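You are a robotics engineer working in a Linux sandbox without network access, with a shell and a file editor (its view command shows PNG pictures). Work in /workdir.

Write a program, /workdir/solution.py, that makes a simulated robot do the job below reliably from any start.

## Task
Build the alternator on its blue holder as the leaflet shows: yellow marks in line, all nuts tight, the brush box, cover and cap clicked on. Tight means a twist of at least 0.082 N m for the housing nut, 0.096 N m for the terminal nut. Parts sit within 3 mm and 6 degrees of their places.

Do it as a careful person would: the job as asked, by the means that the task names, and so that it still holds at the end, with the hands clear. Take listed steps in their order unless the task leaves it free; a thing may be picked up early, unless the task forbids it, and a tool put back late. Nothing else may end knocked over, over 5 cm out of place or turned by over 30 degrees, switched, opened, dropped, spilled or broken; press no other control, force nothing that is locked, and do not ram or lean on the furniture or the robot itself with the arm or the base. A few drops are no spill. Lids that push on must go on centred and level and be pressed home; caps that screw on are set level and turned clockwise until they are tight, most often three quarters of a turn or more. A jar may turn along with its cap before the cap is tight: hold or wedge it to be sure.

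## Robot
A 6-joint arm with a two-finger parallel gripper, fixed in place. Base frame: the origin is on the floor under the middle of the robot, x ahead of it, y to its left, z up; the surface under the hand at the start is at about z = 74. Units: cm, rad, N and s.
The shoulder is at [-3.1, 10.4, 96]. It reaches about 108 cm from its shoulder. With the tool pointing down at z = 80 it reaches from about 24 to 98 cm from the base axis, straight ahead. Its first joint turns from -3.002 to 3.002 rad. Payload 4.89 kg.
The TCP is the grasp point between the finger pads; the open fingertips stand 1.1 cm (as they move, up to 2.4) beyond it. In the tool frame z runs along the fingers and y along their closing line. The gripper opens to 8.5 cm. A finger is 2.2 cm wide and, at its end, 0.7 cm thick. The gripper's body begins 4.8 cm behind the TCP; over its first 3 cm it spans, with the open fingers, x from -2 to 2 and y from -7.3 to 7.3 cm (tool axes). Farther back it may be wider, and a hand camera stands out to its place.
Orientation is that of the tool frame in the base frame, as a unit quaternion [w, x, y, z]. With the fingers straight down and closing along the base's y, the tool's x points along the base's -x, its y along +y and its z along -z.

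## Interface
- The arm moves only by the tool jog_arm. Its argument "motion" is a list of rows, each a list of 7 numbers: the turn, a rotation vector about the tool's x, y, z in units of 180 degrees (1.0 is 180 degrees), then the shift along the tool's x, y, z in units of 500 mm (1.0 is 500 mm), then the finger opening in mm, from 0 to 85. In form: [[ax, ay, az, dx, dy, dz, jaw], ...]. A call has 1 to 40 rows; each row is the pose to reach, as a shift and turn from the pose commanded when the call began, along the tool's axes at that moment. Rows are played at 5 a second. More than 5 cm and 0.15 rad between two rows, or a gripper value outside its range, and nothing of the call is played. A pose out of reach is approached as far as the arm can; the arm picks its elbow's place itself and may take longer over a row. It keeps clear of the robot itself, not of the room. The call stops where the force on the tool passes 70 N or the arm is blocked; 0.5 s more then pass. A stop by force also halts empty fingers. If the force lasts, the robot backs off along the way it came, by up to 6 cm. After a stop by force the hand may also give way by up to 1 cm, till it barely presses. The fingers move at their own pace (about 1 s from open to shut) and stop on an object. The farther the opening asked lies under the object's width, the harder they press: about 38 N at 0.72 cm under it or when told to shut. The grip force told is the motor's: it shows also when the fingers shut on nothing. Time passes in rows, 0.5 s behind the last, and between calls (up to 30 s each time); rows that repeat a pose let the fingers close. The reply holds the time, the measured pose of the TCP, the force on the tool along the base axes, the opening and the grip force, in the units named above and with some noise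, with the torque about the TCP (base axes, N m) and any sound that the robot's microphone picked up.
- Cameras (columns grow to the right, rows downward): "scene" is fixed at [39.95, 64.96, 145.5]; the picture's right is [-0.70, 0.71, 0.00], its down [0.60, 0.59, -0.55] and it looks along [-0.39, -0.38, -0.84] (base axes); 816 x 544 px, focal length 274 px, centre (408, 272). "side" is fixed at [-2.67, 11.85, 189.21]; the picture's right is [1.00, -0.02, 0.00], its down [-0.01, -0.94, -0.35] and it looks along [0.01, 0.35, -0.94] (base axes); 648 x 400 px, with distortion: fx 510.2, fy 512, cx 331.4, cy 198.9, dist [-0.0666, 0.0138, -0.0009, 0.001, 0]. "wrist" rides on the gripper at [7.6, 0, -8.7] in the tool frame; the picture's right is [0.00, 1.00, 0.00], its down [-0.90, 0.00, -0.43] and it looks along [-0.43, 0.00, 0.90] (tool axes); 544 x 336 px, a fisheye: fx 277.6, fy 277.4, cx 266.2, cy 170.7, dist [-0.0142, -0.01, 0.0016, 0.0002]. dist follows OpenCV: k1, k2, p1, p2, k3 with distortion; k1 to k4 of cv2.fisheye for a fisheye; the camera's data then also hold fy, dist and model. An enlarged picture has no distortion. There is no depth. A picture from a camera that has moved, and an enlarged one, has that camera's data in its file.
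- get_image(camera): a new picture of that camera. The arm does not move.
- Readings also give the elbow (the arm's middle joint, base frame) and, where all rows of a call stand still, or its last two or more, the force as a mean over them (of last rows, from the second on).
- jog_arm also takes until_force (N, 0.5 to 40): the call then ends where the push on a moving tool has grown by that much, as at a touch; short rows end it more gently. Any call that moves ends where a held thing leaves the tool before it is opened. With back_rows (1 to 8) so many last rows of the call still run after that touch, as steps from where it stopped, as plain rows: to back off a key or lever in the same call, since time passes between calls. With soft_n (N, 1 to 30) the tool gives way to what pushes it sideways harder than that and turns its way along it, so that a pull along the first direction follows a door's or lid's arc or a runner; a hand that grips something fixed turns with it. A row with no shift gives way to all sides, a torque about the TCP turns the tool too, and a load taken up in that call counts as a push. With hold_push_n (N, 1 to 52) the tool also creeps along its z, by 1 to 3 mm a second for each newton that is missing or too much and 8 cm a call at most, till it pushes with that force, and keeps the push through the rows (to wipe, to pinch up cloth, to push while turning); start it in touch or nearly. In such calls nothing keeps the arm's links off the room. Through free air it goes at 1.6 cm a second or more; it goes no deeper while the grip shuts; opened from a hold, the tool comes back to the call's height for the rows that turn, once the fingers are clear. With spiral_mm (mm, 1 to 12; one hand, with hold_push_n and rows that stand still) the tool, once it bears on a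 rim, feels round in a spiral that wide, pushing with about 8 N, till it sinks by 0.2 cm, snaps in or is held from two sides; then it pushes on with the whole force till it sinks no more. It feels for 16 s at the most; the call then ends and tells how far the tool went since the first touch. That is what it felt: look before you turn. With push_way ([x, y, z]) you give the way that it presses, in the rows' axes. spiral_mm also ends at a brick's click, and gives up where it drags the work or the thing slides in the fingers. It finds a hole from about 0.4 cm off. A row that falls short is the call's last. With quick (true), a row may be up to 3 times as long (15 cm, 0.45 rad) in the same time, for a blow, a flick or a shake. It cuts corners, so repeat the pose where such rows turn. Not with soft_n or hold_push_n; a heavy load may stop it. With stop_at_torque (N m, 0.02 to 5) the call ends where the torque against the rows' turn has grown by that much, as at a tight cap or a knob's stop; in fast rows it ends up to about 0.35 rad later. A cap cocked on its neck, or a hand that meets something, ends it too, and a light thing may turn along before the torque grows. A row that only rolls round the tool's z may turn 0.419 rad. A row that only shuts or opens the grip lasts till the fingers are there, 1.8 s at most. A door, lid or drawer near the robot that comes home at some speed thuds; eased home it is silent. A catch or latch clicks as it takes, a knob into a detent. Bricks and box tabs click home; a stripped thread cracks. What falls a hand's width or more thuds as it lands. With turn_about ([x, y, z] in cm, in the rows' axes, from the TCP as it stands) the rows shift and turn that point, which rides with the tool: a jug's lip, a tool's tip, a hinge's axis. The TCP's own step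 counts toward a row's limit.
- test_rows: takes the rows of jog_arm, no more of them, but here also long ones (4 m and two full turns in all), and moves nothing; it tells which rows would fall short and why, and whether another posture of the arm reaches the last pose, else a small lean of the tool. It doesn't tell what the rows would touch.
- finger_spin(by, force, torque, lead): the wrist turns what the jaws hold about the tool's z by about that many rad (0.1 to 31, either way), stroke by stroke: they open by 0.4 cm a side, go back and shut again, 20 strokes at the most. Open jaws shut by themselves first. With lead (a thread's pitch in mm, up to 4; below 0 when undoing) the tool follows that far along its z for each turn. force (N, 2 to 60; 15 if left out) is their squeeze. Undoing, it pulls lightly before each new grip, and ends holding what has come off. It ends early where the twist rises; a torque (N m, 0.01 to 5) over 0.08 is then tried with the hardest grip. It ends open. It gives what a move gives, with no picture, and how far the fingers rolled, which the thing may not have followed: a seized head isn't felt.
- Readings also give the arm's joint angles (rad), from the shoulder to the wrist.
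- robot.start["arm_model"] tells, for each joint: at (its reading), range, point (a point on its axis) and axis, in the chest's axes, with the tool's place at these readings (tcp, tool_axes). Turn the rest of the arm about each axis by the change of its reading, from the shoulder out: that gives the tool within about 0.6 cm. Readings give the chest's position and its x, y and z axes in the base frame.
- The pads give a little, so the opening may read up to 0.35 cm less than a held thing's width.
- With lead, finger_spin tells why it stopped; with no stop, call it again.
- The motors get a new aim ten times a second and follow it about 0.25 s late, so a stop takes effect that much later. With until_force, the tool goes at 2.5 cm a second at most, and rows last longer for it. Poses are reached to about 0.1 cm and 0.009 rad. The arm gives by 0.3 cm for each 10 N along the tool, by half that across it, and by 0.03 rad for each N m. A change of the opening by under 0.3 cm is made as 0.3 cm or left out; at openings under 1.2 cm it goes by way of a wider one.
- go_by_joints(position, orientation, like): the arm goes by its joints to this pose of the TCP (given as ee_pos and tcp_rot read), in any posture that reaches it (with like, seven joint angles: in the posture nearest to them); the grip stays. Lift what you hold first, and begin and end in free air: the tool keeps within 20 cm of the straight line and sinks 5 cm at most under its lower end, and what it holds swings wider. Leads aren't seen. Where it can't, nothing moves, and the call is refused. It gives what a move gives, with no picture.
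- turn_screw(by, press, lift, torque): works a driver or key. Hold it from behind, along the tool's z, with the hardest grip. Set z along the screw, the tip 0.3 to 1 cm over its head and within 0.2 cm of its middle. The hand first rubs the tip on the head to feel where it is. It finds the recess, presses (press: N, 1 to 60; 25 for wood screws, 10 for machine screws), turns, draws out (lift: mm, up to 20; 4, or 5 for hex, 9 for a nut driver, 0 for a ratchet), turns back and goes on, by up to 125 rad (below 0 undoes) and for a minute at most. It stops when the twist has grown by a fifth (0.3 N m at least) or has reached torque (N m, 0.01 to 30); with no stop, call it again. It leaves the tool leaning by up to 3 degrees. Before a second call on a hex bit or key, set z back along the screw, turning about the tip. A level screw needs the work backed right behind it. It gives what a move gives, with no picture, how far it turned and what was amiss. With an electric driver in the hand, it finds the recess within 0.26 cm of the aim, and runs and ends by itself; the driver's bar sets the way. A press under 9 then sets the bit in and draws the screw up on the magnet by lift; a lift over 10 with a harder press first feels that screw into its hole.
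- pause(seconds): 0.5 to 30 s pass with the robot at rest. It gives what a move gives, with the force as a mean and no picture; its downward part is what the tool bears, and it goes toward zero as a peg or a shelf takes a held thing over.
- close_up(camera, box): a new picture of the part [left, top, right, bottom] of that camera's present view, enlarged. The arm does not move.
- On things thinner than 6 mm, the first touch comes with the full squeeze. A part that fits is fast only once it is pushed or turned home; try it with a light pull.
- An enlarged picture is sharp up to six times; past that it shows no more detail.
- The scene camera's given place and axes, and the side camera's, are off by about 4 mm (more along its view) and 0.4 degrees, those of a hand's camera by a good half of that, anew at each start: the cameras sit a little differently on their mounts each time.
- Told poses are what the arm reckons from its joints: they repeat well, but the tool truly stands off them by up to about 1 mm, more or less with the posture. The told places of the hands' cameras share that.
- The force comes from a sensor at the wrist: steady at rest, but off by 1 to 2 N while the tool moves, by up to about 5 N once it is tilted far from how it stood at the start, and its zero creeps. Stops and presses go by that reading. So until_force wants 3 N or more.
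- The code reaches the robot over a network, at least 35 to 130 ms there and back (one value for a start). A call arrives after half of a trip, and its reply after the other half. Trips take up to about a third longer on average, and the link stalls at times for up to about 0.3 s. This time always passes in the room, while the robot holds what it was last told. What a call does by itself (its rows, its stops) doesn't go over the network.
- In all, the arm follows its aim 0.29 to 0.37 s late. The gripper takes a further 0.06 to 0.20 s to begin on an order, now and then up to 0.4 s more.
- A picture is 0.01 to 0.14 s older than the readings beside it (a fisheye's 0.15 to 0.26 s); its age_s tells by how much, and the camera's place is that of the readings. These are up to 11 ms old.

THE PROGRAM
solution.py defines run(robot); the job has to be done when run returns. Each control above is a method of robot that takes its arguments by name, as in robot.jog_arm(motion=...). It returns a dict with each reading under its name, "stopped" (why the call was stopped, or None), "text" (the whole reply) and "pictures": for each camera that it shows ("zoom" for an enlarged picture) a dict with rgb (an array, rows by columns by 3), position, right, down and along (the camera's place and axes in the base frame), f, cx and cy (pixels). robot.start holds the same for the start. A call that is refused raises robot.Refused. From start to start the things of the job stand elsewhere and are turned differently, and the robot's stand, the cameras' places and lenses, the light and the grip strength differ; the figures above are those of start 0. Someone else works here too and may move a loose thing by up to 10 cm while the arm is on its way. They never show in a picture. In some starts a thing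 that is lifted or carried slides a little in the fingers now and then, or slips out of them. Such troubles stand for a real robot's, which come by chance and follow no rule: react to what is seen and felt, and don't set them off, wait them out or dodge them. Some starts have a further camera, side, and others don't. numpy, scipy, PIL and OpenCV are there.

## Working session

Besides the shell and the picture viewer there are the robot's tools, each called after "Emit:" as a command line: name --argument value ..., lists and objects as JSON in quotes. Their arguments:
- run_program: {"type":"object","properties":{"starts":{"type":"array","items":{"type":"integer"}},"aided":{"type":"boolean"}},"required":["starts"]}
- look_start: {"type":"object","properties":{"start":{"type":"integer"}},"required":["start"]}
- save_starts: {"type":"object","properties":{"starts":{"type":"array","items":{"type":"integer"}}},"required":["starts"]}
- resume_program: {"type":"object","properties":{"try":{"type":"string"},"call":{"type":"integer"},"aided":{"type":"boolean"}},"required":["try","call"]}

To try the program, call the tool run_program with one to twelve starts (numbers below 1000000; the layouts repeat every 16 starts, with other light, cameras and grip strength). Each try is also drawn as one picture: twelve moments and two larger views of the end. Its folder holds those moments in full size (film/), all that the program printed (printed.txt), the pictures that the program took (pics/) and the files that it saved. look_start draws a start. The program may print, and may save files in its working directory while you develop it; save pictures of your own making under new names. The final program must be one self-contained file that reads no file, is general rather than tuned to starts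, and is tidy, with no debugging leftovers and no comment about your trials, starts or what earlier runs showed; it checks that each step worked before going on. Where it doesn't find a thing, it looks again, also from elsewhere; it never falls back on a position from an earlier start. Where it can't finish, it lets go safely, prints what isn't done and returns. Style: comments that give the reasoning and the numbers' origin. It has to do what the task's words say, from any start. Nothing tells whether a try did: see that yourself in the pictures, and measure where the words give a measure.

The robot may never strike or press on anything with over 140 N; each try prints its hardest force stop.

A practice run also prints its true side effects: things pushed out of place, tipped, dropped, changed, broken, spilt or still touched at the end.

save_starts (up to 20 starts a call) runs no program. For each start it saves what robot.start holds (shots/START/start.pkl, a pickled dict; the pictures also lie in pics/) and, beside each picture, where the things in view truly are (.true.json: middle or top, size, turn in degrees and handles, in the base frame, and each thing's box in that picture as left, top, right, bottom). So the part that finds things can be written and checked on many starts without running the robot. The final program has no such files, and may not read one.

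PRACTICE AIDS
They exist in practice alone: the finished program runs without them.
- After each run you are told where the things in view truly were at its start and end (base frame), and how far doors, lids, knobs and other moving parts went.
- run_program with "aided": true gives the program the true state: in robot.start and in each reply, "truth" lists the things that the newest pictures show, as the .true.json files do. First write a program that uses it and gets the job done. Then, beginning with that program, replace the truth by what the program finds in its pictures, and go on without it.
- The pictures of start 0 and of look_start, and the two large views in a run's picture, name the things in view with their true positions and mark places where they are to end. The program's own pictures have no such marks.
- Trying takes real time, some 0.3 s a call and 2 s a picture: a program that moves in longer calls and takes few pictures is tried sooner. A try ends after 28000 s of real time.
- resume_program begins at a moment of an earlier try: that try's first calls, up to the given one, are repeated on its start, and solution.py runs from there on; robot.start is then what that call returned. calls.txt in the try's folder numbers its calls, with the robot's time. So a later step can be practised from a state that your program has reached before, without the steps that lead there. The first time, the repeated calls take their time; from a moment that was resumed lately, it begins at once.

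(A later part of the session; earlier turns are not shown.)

View /workdir/tmp/s.png

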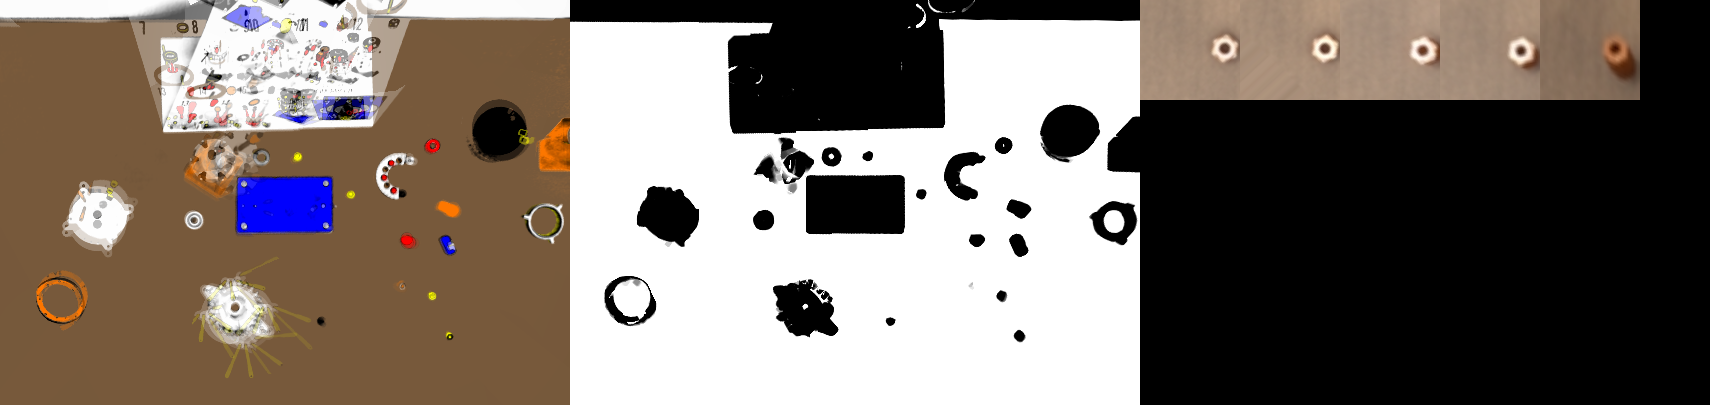

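```bash
cd /workdir && ls -la . src dev tmp | head -120
```

```text
.:
total 104
drwxr-xr-x 10 agent agent  4096 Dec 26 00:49 .
drwxr-xr-x 22 root  root   4096 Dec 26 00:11 ..
drwxr-xr-x  2 agent agent  4096 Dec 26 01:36 __pycache__
drwxr-xr-x  2 agent agent  4096 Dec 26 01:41 dev
drwxr-xr-x  2 agent agent  4096 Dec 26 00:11 pics
drwxr-xr-x 34 agent agent  4096 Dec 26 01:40 runs
drwxr-xr-x 18 agent agent  4096 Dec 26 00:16 shots
-rw-r--r--  1 agent agent 54200 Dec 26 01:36 solution.py
drwxr-xr-x  2 agent agent  4096 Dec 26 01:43 src
drwxr-xr-x  3 agent agent  4096 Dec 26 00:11 start0
drwxr-xr-x  2 agent agent  4096 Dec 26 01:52 tmp

dev:
total 72
drwxr-xr-x  2 agent agent 4096 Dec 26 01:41 .
drwxr-xr-x 10 agent agent 4096 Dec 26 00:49 ..
-rwxr-xr-x  1 agent agent  221 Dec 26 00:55 b.sh
-rw-r--r--  1 agent agent 3971 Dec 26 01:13 dbg.py
-rw-r--r--  1 agent agent 1617 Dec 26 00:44 e1.py
-rw-r--r--  1 agent agent 4970 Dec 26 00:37 fit0.py
-rw-r--r--  1 agent agent  772 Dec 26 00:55 js.py
-rw-r--r--  1 agent agent 4218 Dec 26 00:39 meas.py
-rwxr-xr-x  1 agent agent   83 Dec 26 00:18 mk.sh
-rw-r--r--  1 agent agent 1749 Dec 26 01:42 off.py
-rw-r--r--  1 agent agent 2648 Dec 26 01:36 r1.py
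-rw-r--r--  1 agent agent  864 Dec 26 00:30 sheet.py
-rw-r--r--  1 agent agent  913 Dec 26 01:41 tr.py
-rw-r--r--  1 agent agent  301 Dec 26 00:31 truth.py
-rw-r--r--  1 agent agent 2633 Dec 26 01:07 x1.py
-rw-r--r--  1 agent agent 3121 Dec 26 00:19 xlib.py

src:
total 72
drwxr-xr-x  2 agent agent  4096 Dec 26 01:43 .
drwxr-xr-x 10 agent agent  4096 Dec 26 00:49 ..
-rw-r--r--  1 agent agent  1961 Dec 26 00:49 a_head.py
-rw-r--r--  1 agent agent  9911 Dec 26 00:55 b_shapes.py
-rw-r--r--  1 agent agent 11023 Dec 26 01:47 c_vision.py
-rw-r--r--  1 agent agent  9353 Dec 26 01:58 c_wmap.py
-rw-r--r--  1 agent agent 12123 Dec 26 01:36 d_arm.py
-rw-r--r--  1 agent agent 10175 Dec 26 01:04 e_hand.py

tmp:
total 22432
drwxr-xr-x  2 agent agent    4096 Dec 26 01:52 .
drwxr-xr-x 10 agent agent    4096 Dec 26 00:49 ..
-rw-r--r--  1 agent agent     377 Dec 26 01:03 c1.py
-rw-r--r--  1 agent agent    5160 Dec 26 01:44 det0.pk
-rw-r--r--  1 agent agent    5163 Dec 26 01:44 det1.pk
-rw-r--r--  1 agent agent    5169 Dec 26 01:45 det2.pk
-rw-r--r--  1 agent agent    5169 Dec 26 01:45 det20.pk
-rw-r--r--  1 agent agent    5157 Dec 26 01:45 det21.pk
-rw-r--r--  1 agent agent    5169 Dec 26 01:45 det22.pk
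-rw-r--r--  1 agent agent    5166 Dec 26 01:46 det23.pk
-rw-r--r--  1 agent agent    5159 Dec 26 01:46 det25.pk
-rw-r--r--  1 agent agent    5169 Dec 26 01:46 det26.pk
-rw-r--r--  1 agent agent    5169 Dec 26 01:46 det27.pk
-rw-r--r--  1 agent agent    5169 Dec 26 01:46 det28.pk
-rw-r--r--  1 agent agent    5169 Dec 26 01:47 det29.pk
-rw-r--r--  1 agent agent    5169 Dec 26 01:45 det3.pk
-rw-r--r--  1 agent agent    5160 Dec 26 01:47 det30.pk
-rw-r--r--  1 agent agent    5157 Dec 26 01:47 det31.pk
-rw-r--r--  1 agent agent    1241 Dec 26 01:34 h1.py
-rw-r--r--  1 agent agent     806 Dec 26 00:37 he.py
-rw-r--r--  1 agent agent     176 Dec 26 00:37 he0.npy
-rw-r--r--  1 agent agent  234354 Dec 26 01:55 lay0.pk
-rw-r--r--  1 agent agent  234354 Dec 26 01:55 lay1.pk
-rw-r--r--  1 agent agent  234354 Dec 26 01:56 lay2.pk
-rw-r--r--  1 agent agent  234354 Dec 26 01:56 lay20.pk
-rw-r--r--  1 agent agent  234354 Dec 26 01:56 lay21.pk
-rw-r--r--  1 agent agent  234354 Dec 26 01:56 lay22.pk
-rw-r--r--  1 agent agent  234354 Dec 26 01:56 lay23.pk
-rw-r--r--  1 agent agent  234186 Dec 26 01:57 lay25.pk
-rw-r--r--  1 agent agent  234354 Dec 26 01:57 lay26.pk
-rw-r--r--  1 agent agent  234354 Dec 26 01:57 lay27.pk
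-rw-r--r--  1 agent agent  234354 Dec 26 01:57 lay28.pk
-rw-r--r--  1 agent agent  234186 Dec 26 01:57 lay29.pk
-rw-r--r--  1 agent agent  234354 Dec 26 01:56 lay3.pk
-rw-r--r--  1 agent agent  234186 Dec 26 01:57 lay30.pk
-rw-r--r--  1 agent agent  234354 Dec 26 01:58 lay31.pk
-rw-r--r--  1 agent agent 4030352 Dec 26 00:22 leaf.png
-rw-r--r--  1 agent agent     437 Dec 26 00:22 leaf.py
-rw-r--r--  1 agent agent  139988 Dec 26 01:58 m.png
-rw-r--r--  1 agent agent    1354 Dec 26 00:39 m1.py
-rw-r--r--  1 agent agent    5012 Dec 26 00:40 m2.py
-rw-r--r--  1 agent agent     851 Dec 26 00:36 mount.py
-rw-r--r--  1 agent agent     659 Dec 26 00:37 o1.py
-rw-r--r--  1 agent agent     526 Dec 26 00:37 o2.py
-rw-r--r--  1 agent agent     941 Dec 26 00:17 ov.py
-rw-r--r--  1 agent agent 3437406 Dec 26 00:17 ov0.png
-rw-r--r--  1 agent agent 3367758 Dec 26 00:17 ov1.png
-rw-r--r--  1 agent agent 3583833 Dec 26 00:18 ov2.png
-rw-r--r--  1 agent agent 3373538 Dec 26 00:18 ov3.png
-rw-r--r--  1 agent agent  213847 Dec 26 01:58 s.png
-rw-r--r--  1 agent agent 1039499 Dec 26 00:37 s2.png
-rw-r--r--  1 agent agent      13 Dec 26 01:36 state.py
-rw-r--r--  1 agent agent    1300 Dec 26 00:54 t1.py
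-rw-r--r--  1 agent agent     619 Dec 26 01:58 t2.py
-rw-r--r--  1 agent agent    1903 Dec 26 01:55 t3.py
-rw-r--r--  1 agent agent     706 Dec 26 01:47 t4.py
-rw-r--r--  1 agent agent     564 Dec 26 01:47 t5.py
```

```bash
cd /workdir && cat src/a_head.py src/b_shapes.py
```

```text
"""Builds the small alternator on its blue holder, in the leaflet's order.

Units are cm, rad and N.  Each part has a frame of its own: the origin lies on its axis at the
height of its foot, and once it is built in, its yellow mark points along -y and the holder's
thick pin stands on +x.  All sizes were measured on enlarged pictures of the parts.
"""
import math

import cv2
import numpy as np
from scipy.spatial.transform import Rotation

PI = math.pi
UP = np.array([0.0, 0.0, 1.0])


def wrap(angle):
    return (angle + PI) % (2 * PI) - PI


def turn(vector):
    return Rotation.from_rotvec(vector).as_matrix()


def rotvec(matrix):
    return Rotation.from_matrix(matrix).as_rotvec()


def heading(angle):
    return np.array([math.cos(angle), math.sin(angle), 0.0])


def norm(vector):
    return float(np.linalg.norm(vector))


class Pose:
    """A frame: its origin p and its axes, the columns of R."""

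    def __init__(self, p=(0, 0, 0), R=None):
        self.p = np.array(p, float)
        self.R = np.eye(3) if R is None else np.array(R, float)

    @staticmethod
    def level(p, yaw=0.0):
        return Pose(p, turn(yaw * UP))

    def __matmul__(self, other):
        return Pose(self.p + self.R @ other.p, self.R @ other.R)

    def inverse(self):
        return Pose(-self.R.T @ self.p, self.R.T)

    def out(self, points):
        """Points of this frame, in the outer one."""
        return np.asarray(points, float) @ self.R.T + self.p

    def into(self, points):
        return (np.asarray(points, float) - self.p) @ self.R

    def shifted(self, by):
        return Pose(self.p + by, self.R)

    def raised(self, by):
        return self.shifted(by * UP)

    @property
    def yaw(self):
        return math.atan2(self.R[1, 0] - self.R[0, 1], self.R[0, 0] + self.R[1, 1])

    @property
    def tilt(self):
        return math.acos(min(1.0, max(-1.0, self.R[2, 2])))


class Trouble(Exception):
    """A step did not work out."""


# ------------------------------------------------------------------------------------------
# Outlines: the edges of each part that show in a picture
# ------------------------------------------------------------------------------------------

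class Shape:
    """Edge points with their tangents, and the upright tubes that may hide them."""

    def __init__(self, spacing, period=2 * PI):
        self.spacing = spacing
        self.period = period            # the turn after which it looks the same; 0 if round
        self.points, self.tangents = np.zeros((0, 3)), np.zeros((0, 3))
        self.walls, self.solids, self.bulk = [], [], []

    def _add(self, points, tangents):
        self.points = np.vstack([self.points, points])
        self.tangents = np.vstack([self.tangents, tangents])
        return self

    def ring(self, r, z, at=(0, 0), middle=0.0, span=2 * PI):
        n = max(math.ceil(r * span / self.spacing), math.ceil(2 * span))
        a = middle + span * ((np.arange(n) + 0.5) / n - 0.5)
        return self._add(np.c_[at[0] + r * np.cos(a), at[1] + r * np.sin(a), np.full(n, z)],
                         np.c_[-np.sin(a), np.cos(a), np.zeros(n)])

    def lines(self, corners, z, closed=True):
        corners = np.c_[np.array(corners, float), np.full(len(corners), z)]
        for a, b in zip(corners, np.roll(corners, -1, axis=0) if closed else corners[1:]):
            n = math.ceil(norm(b - a) / self.spacing)
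            self._add(a + np.outer((np.arange(n) + 0.5) / n, b - a),
                      np.tile((b - a) / norm(b - a), (n, 1)))
        return self

    def wall(self, r, low, high, at=(0, 0)):
        """An upright cylinder, of which the two flanks show."""
        self.walls.append((np.array(at, float), r, low, high))
        return self

    def solid(self, r, low, high, at=(0, 0), bore=-1.0):
        self.solids.append((np.array(at, float), r, bore, low, high))
        return self.column(r, high, at)

    def column(self, r, top, at=(0, 0)):
        """Room that the hand has to keep out of."""
        self.bulk.append((at[0], at[1], r, top))
        return self

    def columns(self, pose):
        bulk = np.array(self.bulk)
        tops = pose.out(bulk[:, [0, 1, 3]])
        return np.c_[tops[:, :2], bulk[:, 2], tops[:, 2]]

    def underside(self):
        return np.array([[x, y, 0] + r * heading(k * PI / 4) for x, y, r, _ in self.bulk for k in range(8)])

    def seen_from(self, eye):
        """The edge points that the part itself leaves free to an eye in its own frame."""
        points, tangents = [self.points], [self.tangents]
        for at, r, low, high in self.walls:
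            way = eye[:2] - at
            z = np.linspace(low, high, max(3, math.ceil((high - low) / self.spacing / 1.5)))
            for side in (-1, 1):
                a = math.atan2(way[1], way[0]) + side * math.acos(min(1.0, r / norm(way)))
                points.append(np.c_[np.tile(at + r * heading(a)[:2], (len(z), 1)), z])
                tangents.append(np.tile(UP, (len(z), 1)))
        points, tangents = np.vstack(points), np.vstack(tangents)
        slope = (eye[:2] - points[:, :2]) / np.maximum(eye[2] - points[:, 2:], 0.1)
        free = np.ones(len(points), bool)
        for at, r, bore, low, high in self.solids:
            # The sight line climbs through the tube's height from `first` to `last`.
            first, last = np.maximum(low - points[:, 2], 0.05), high - points[:, 2]
            foot = points[:, :2] - at
            nearest = np.clip(-(foot * slope).sum(1) / ((slope ** 2).sum(1) + 1e-9),
                              first, np.maximum(first, last))
            off = [np.linalg.norm(foot + slope * t[:, None], axis=1) for t in (nearest, first, last)]
            free &= ~((last > first) & (off[0] < r - 0.01) & (np.maximum(off[1], off[2]) > bore + 0.01))
        return points[free], tangents[free]


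STUD_ANGLES = np.radians([45.0, 135.0, -141.9, -38.1])
STUDS = [6.155 * heading(a)[:2] for a in STUD_ANGLES]
TERMINAL = np.array([3.345, -1.355])    # the copper stud; the rectifier's peg mirrors it
PEG = TERMINAL * [-1, 1]
REGULATOR_AT = np.array([0.0, -3.64])


def holder_shape():
    s = Shape(0.35)
    s.ring(4.165, 3.52).ring(2.8, 3.52).ring(4.165, 0.59).ring(2.8, 0.59).solid(4.165, 0, 3.52, bore=2.8)
    s.lines([(9.48, 5.49), (-9.48, 5.49), (-9.48, -5.49), (9.48, -5.49)], 0.57)
    for x, r, tip in ((7.2, 0.47, 0.236), (-6.8, 0.307, 0.153)):
        at = (x, 0)
        s.ring(0.79, 3.93, at).wall(0.79, 0.8, 3.7, at).solid(0.79, 0, 3.93, at)
        s.ring(tip, 6.19, at).wall(r, 4.1, 5.5, at).solid(r, 0, 5.9, at).column(r, 6.2, at)
    for x in np.linspace(-8.7, 8.7, 16):
        for y in np.linspace(-4.7, 4.7, 9):
            if abs(x) > 8 or abs(y) > 4:
                s.column(0.9, 1.0 if abs(x) > 7 and abs(y) > 3 else 0.6, (x, y))    # bolts in the corners
    return s


def drive_end_shape():
    s = Shape(0.3)
    s.ring(5.41, 3.39).ring(5.175, 3.39).solid(5.41, 0.3, 3.39, bore=4.7)
    s.ring(2.25, 1.67).ring(1.91, 1.67).ring(0.97, 0.31).solid(2.25, 0, 1.67, bore=1.85)
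    for x, hole, end in ((7.2, 0.496, 1.12), (-6.8, 0.33, 0.96)):
        s.ring(hole, 1.59, (x, 0)).ring(end, 1.59, (x, 0), 0 if x > 0 else PI, 2.2)
        s.column(end, 1.6, (x, 0)).column(1.7, 1.6, (0.8 * x, 0))
    for at in STUDS:
        s.wall(0.28, 4.0, 9.4, at).ring(0.19, 9.83, at).solid(0.28, 2, 9.7, at).column(0.8, 3.4, at)
    return s


def slip_ring_end_shape():
    s = Shape(0.22)
    s.ring(1.456, 4.62).ring(0.85, 4.62).solid(1.456, 0, 4.62, bore=0.85).column(5.41, 3.55)
    for a, span in ((0, 0.8), (PI / 2, 1.0), (PI, 0.8), (-PI / 2, 1.25)):
        s.ring(5.39, 3.55, middle=a + (0.06 * math.cos(a)), span=span)
    for a, at in zip(STUD_ANGLES, STUDS):
        s.ring(0.34, 3.55, at).ring(0.745, 3.55, at, a, 2.4).column(0.8, 3.55, at)
    s.wall(0.284, 3.8, 9.6, TERMINAL).ring(0.21, 10.0, TERMINAL).solid(0.284, 0, 9.85, TERMINAL)
    s.wall(0.244, 3.7, 4.6, PEG)
    for x in (-1.1, 1.1):
        s.wall(0.19, 3.7, 4.4, REGULATOR_AT + [x, 0])
    return s


def rectifier_shape():
    s = Shape(0.2)
    s.ring(2.38, 0.87, middle=PI / 2, span=3.3).ring(4.585, 0.87, middle=PI / 2, span=3.3)
    s.ring(0.84, 1.87, TERMINAL).ring(0.34, 1.87, TERMINAL).solid(0.84, 0, 1.87, TERMINAL)
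    s.ring(0.84, 0.76, PEG).ring(0.3, 0.76, PEG).column(0.84, 0.8, PEG)
    for a in np.linspace(-0.1, PI + 0.1, 11):
        s.column(1.2, 1.2, 3.5 * heading(a))
    for k in range(6):
        diode = 3.095 * heading(PI / 2 + (k - 2.5) * 0.544)
        s.ring(0.583, 1.0, diode).ring(0.42, 1.18, diode)
    return s


def regulator_shape():
    s = Shape(0.1, PI)
    s.lines([(1.7, 0.695), (-1.7, 0.695), (-1.7, -0.695), (1.7, -0.695)], 0.895).solid(0.78, 0, 1.7)
    for x in (-1.1, 1.1):
        s.ring(0.238, 0.895, (x, 0)).column(0.9, 0.9, (x, 0))
    for k in range(4):
        for side in (-0.05, 0.05):
            x = (k - 1.5) * 0.298 + side
            s.lines([(x, -0.5), (x, 0.5)], 1.94, closed=False)
    return s


def brush_box_shape():
    s = Shape(0.1)
    s.ring(1.14, 1.9).ring(1.14, 0.0).wall(1.14, 0.2, 1.6).solid(1.14, 0, 1.9).solid(0.85, 0, 1.6, (0, -1.7))
    s.lines([(0.8, -1.1), (0.8, -2.557), (-0.8, -2.557), (-0.8, -1.1)], 1.63, closed=False)
    for x in (-1, 1):
        s.lines([(x * 0.265, -1.17), (x * 0.531, -1.17), (x * 0.531, -2.35), (x * 0.265, -2.35)], 1.765)
    return s


def cover_shape():
    s = Shape(0.3)
    s.ring(5.196, 3.42).ring(5.196, 0.0).solid(5.196, 0, 3.42)
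    s.ring(1.683, 3.42).ring(1.683, 4.4).ring(1.5, 4.63).solid(1.683, 0, 4.4)
    s.spacing = 0.12    # the hole and the mark are all that tell how it is turned
    s.ring(0.76, 3.42, TERMINAL)
    return s.lines([(0.46, -3.9), (-0.46, -3.9), (-0.46, -5.12), (0.46, -5.12)], 3.42)


def nut_shape(flats, height):
    s = Shape(0.07, PI / 3)
    s.lines([flats / math.sqrt(3) * heading(PI / 6 + k * PI / 3)[:2] for k in range(6)], height - 0.09)
    return s.ring(0.369, height).ring(flats / 2, 0.0).solid(flats / 2, 0, height - 0.09)


def bearing_shape(outer, seal_out, seal_in, bore, height):
    s = Shape(0.15, 0)
    for r in (outer, seal_out, seal_in, bore):
        s.ring(r, height)
    return s.column(outer, height)


def stator_shape():
    s = Shape(0.35, 0)
    s.ring(4.99, 3.41).ring(4.99, 1.0).ring(3.836, 3.41).ring(3.836, 1.0).wall(4.99, 1.1, 3.3)
    s.ring(4.564, 4.34).ring(3.983, 4.34)
    return s.solid(4.99, 1.0, 3.41, bore=3.836).solid(4.564, 0, 4.34, bore=3.983)


def rotor_shape():
    s = Shape(0.12, 0)
    s.ring(0.36, 13.79).wall(0.591, 9.7, 13.3).solid(0.591, 8.7, 13.5)
    s.ring(0.881, 9.51).ring(0.881, 8.7).solid(0.881, 8.7, 9.51)
    s.spacing = 0.4
    return s.ring(3.7, 7.8).wall(3.74, 4.8, 7.2).column(3.8, 8.7)


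def cap_shape():
    s = Shape(0.08, 0).ring(0.447, 1.524).ring(0.745, 1.22).ring(0.745, 0.06).wall(0.745, 0.1, 1.1)
    return s.solid(0.745, 0, 1.22).solid(0.55, 0, 1.42)


def bush_shape():
    s = Shape(0.1, 0).ring(1.042, 2.325).ring(0.338, 2.325).ring(1.042, 1.61).ring(0.674, 0.05)
    return s.wall(0.674, 0.1, 1.4).solid(1.042, 1.61, 2.325).solid(0.674, 0, 1.61)


def sleeve_shape():
    return Shape(0.12, 0).ring(1.642, 0.85).ring(0.979, 0.85).ring(1.642, 0.02).solid(1.642, 0, 0.85)


SHAPES = {
    "holder": holder_shape(),
    "drive end housing": drive_end_shape(),
    "large bearing": bearing_shape(1.724, 1.479, 1.0, 0.754, 1.06),
    "stator": stator_shape(),
    "rotor": rotor_shape(),
    "small bearing": bearing_shape(1.376, 1.19, 0.821, 0.633, 0.76),
    "sleeve": sleeve_shape(),
    "slip ring housing": slip_ring_end_shape(),
    "housing nut": nut_shape(1.19, 1.11),
    "rectifier": rectifier_shape(),
    "regulator": regulator_shape(),
    "brush box": brush_box_shape(),
    "cover": cover_shape(),
    "bush": bush_shape(),
    "terminal nut": nut_shape(1.41, 0.9),
    "cap": cap_shape(),
}
```

```bash
cd /workdir && cat src/c_vision.py
```

```text
# ------------------------------------------------------------------------------------------
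# Vision: outlines are searched for in a picture, then fitted to its edges
# ------------------------------------------------------------------------------------------

def tip_reach(opening):
    """How far the fingertips stand beyond the TCP.  They swing on links 5.7 cm long."""
    return math.sqrt(5.7 ** 2 - (opening / 2 - 0.55) ** 2) - 3.25


def camera_pose(picture):
    axes = np.array([picture[k] for k in ("right", "down", "along")], float).T
    return Pose(picture["position"], turn(rotvec(axes)))


class View:
    """A picture without distortion, and where the hand was when it was taken."""

    def __init__(self, picture, tool=None, opening=0.0, fix=None):
        self.rgb = np.asarray(picture["rgb"])
        self.f, self.centre = picture["f"], np.array([picture["cx"], picture["cy"]])
        self.told = self.camera = camera_pose(picture)
        self.tool, self.opening = tool, opening
        if fix:
            self.correct(fix)
        # The root evens out the contrast of dark and bright parts.
        self.image = cv2.GaussianBlur(np.sqrt(self.rgb.astype(np.float32) / 255), (0, 0), 1.0)

    def correct(self, fix):
        """`fix` shifts and turns the camera from its told place, along the tool's axes."""
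        mount = Pose(self.told.p, self.tool.R)
        self.camera = mount @ fix @ mount.inverse() @ self.told

    def project(self, points):
        q = self.camera.into(points)
        return q[..., :2] / np.maximum(q[..., 2:], 1e-3) * self.f + self.centre

    def scale(self, point):
        """Pixels to a cm at that point."""
        return self.f / max(self.camera.into(point)[2], 1.0)

    def on_plane(self, pixel, z):
        ray = np.append((np.asarray(pixel, float) - self.centre) / self.f, 1.0) @ self.camera.R.T
        return self.camera.p + ray * (z - self.camera.p[2]) / ray[2]

    def shows(self, points, margin=4):
        """Whether points lie in the picture and not behind a finger (2.2 cm wide)."""
        pixels = self.project(points)
        free = ((pixels > margin) & (pixels < np.array(self.rgb.shape[1::-1]) - 1 - margin)).all(-1)
        if self.tool:
            q, eye = self.tool.into(points), self.tool.into(self.camera.p)
            # The sight line crosses the fingers' near and far faces; does it meet one between?
            shares = [(x - q[..., 0]) / np.maximum(eye[0] - q[..., 0], 1e-3) for x in (-1.15, 1.15)]
            tip = tip_reach(self.opening) + 0.05
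            below = (q[..., 2] - tip) / np.maximum(q[..., 2] - eye[2], 1e-3)
            first, last = np.maximum(np.maximum(shares[0], below), 0), shares[1]
            ends = [q + share[..., None] * (eye - q) for share in (first, last)]
            aside = [np.abs(end[..., 1]) - self.opening / 2 for end in ends]
            free &= ~((last > first) & (aside[0] > -0.08) & (aside[1] < 0.9 + 0.5 * (tip - ends[1][..., 2])))
        return free

    def sample(self, image, points):
        pixels = self.project(points).astype(np.float32)
        return cv2.remap(image, pixels[..., 0], pixels[..., 1], cv2.INTER_LINEAR,
                         borderMode=cv2.BORDER_REPLICATE)

    def edges(self, points, tangents, window):
        """For each point the nearest strong edge across its tangent: normal, offset, strength."""
        pixels = self.project(points)
        along = self.project(points + 0.01 * tangents) - pixels
        along /= np.linalg.norm(along, axis=1, keepdims=True) + 1e-12
        normals = np.c_[-along[:, 1], along[:, 0]]
        steps = np.arange(-window - 2, window + 3)
        profile = 0
        for aside in (-1.5, 0.0, 1.5):
            at = (pixels + aside * along)[:, None] + normals[:, None] * steps[None, :, None]
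            at = at.astype(np.float32)
            profile = profile + cv2.remap(self.image, at[..., 0], at[..., 1], cv2.INTER_LINEAR,
                                          borderMode=cv2.BORDER_REPLICATE) / 3
        slope = np.linalg.norm(profile[:, 2:] - profile[:, :-2], axis=2) / 2
        before, here, after = slope[:, :-2], slope[:, 1:-1], slope[:, 2:]
        peaks = here * (here >= before) * (here >= after)
        best = np.argmax(np.sqrt(peaks) * np.exp(-0.5 * (steps[2:-2] / (0.8 * window)) ** 2), axis=1)
        a, b, c, strength = (v[np.arange(len(best)), best] for v in (before, here, after, peaks))
        offset = steps[2:-2][best] + np.clip(0.5 * (a - c) / np.minimum(a - 2 * b + c, -1e-9), -0.5, 0.5)
        # The wood's grain stays under 0.005 a pixel; the parts' edges have 0.02 and more.
        return normals, offset, np.clip((strength - 0.004) / 0.012, 0, 1)


def visible_edges(shape, pose, view):
    points, tangents = shape.seen_from(pose.into(view.camera.p))
    points, tangents = pose.out(points), tangents @ pose.R.T
    free = view.shows(points)
    return points[free], tangents[free], len(free)


def support(shape, pose, view):
    """The share of the outline in view that lies on an edge of the picture, within 0.3 mm."""
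    points, tangents, count = visible_edges(shape, pose, view)
    if len(points) < 0.25 * count:
        return 0.0
    near = max(1.3, 0.03 * view.scale(points.mean(0)))
    _, offset, strength = view.edges(points, tangents, math.ceil(near) + 2)
    return float(np.mean(strength * (np.abs(offset) < near)))


def fit(shape, start, views, slack, windows=(0.2, 0.12, 0.07, 0.05, 0.04), axes=np.eye(3), fix=None):
    """Moves the outline onto the edges of the views, by robust least squares.

    `slack` tells how far the pose may be off: three shifts and three turns along `axes`.  With
    `fix`, the camera's place on the hand is fitted too, and returned with the pose."""
    pivot = shape.points.mean(0)
    slack = np.r_[slack, [0.3] * 3 + [0.006] * 3] if fix else np.array(slack, float)
    slack = np.maximum(slack, 1e-6)
    total, pose = np.zeros(len(slack)), start
    for window in windows:
        rows, misses, weights, scales = [], [], [], []
        for view in views:
            points, tangents, _ = visible_edges(shape, pose, view)
            if len(points) < 5:
                continue
            reach = max(3, round(window * view.scale(points.mean(0))))
            normals, offset, strength = view.edges(points, tangents, reach)
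            q = view.camera.into(points)
            grad = view.f / q[:, 2:] * np.c_[normals, -(normals * q[:, :2]).sum(1) / q[:, 2]]
            push = grad @ view.camera.R.T
            row = [push @ axes, np.cross(points - pose.out(pivot), push) @ axes]
            if fix:
                row += [-push @ view.tool.R, -np.cross(points - view.camera.p, push) @ view.tool.R]
            rows.append(np.hstack(row))
            misses.append(offset)
            weights.append(strength)
            scales.append(np.full(len(offset), max(0.8, reach / 4)))
        if not rows:
            break
        rows, misses = np.vstack(rows), np.concatenate(misses)
        weights, scales = np.concatenate(weights), np.concatenate(scales)
        step = np.zeros(len(slack))
        for _ in range(6):
            # Neighbouring points err together, so each counts as if it were good to 3 pixels.
            w = weights / (1 + ((misses - rows @ step) / scales) ** 2) / 3.0 ** 2
            step = np.linalg.solve(rows.T @ (rows * w[:, None]) + np.diag(slack ** -2),
                                   rows.T @ (w * misses) - total / slack ** 2)
        total += step
        R = turn(axes @ step[3:6]) @ pose.R
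        pose = Pose(pose.out(pivot) + axes @ step[:3] - R @ pivot, R)
        if fix:
            fix = fix @ Pose(step[6:9], turn(step[9:]))
            for view in views:
                view.correct(fix)
    return (pose, fix) if fix else pose


def edge_field(view, centre, z, cell, half):
    """The edges of the picture, seen from above in the plane z, as doubled angles."""
    grid = np.arange(-half, half + 1) * cell
    points = np.dstack([*np.meshgrid(centre[0] + grid, centre[1] + grid), np.full((len(grid),) * 2, z)])
    blur = 0.5 * cell * view.scale([centre[0], centre[1], z])
    image = view.sample(cv2.GaussianBlur(view.image, (0, 0), blur) if blur > 1 else view.image, points)
    gx, gy = (cv2.Sobel(image, cv2.CV_32F, *d, scale=1 / 8) for d in ((1, 0), (0, 1)))
    field = np.dstack([(gx * gx - gy * gy).sum(2), 2 * (gx * gy).sum(2)])
    # Every clear edge counts alike, so that a glint does not outweigh a whole outline.
    field *= (view.shows(points, 1) / ((gx * gx + gy * gy).sum(2) + 0.02 ** 2))[..., None]
    return cv2.GaussianBlur(field.astype(np.float32), (0, 0), 0.6)


def search(shape, view, centre, radius, count=3, cell=None):
    """The likeliest upright poses of a shape within `radius` of `centre`."""
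    size = np.linalg.norm(shape.points[:, :2], axis=1).max()
    cell = cell or max(0.04 + 0.018 * size, 1.0 / view.scale(centre))
    reach = math.ceil(radius / cell)
    pad = math.ceil((size + 1.2) / cell)
    turns = math.ceil(shape.period * size / (2 * cell)) if shape.period else 1
    base = np.median(shape.points[:, 2])
    fields, width = {}, 2 * reach + 1
    scores = np.zeros((turns, width, width), np.float32)
    for k in range(turns):
        pose = Pose.level(centre, k * shape.period / turns)
        points, tangents = shape.seen_from(pose.into(view.camera.p))
        # Each point is looked up in the plane nearest to its height, as the camera sees it there.
        layers = centre[2] + base + 1.5 * np.round((points[:, 2] - base) / 1.5)
        eye = view.camera.p
        ends = [eye + (p - eye) * ((layers - eye[2]) / (p[:, 2] - eye[2]))[:, None]
                for p in (pose.out(points), pose.out(points + 0.01 * tangents))]
        angles = 2 * np.arctan2(*(ends[1] - ends[0])[:, 1::-1].T)
        cells = np.clip(np.round((ends[0] - centre)[:, :2] / cell).astype(int), -pad, pad) + pad
        score = np.zeros((width, width, 2), np.float32)
        for z, (i, j), way in zip(layers, cells, -np.c_[np.cos(angles), np.sin(angles)].astype(np.float32)):
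            if z not in fields:
                fields[z] = edge_field(view, centre, z, cell, reach + pad)
            score += fields[z][j:j + width, i:i + width] * way
        scores[k] = score.sum(2) / len(points)
    found = []
    for _ in range(count):
        k, j, i = np.unravel_index(np.argmax(scores), scores.shape)
        found.append(Pose.level(centre + np.array([i - reach, j - reach, 0]) * cell, k * shape.period / turns))
        scores[np.arange(k - 3, k + 4) % turns, max(j - 3, 0):j + 4, max(i - 3, 0):i + 4] = -1
    return found


ON_BENCH = (1.0, 1.0, 0.08, 0, 0, 0.2)      # a part on the bench stands level; its height is known to 1 mm


def find(shape, view, centre, radius):
    """The best fitting upright pose near `centre`, with its support."""
    poses = [fit(shape, pose, [view], ON_BENCH) for pose in search(shape, view, centre, radius)]
    return max(((support(shape, pose, view), pose) for pose in poses), key=lambda pair: pair[0])
```

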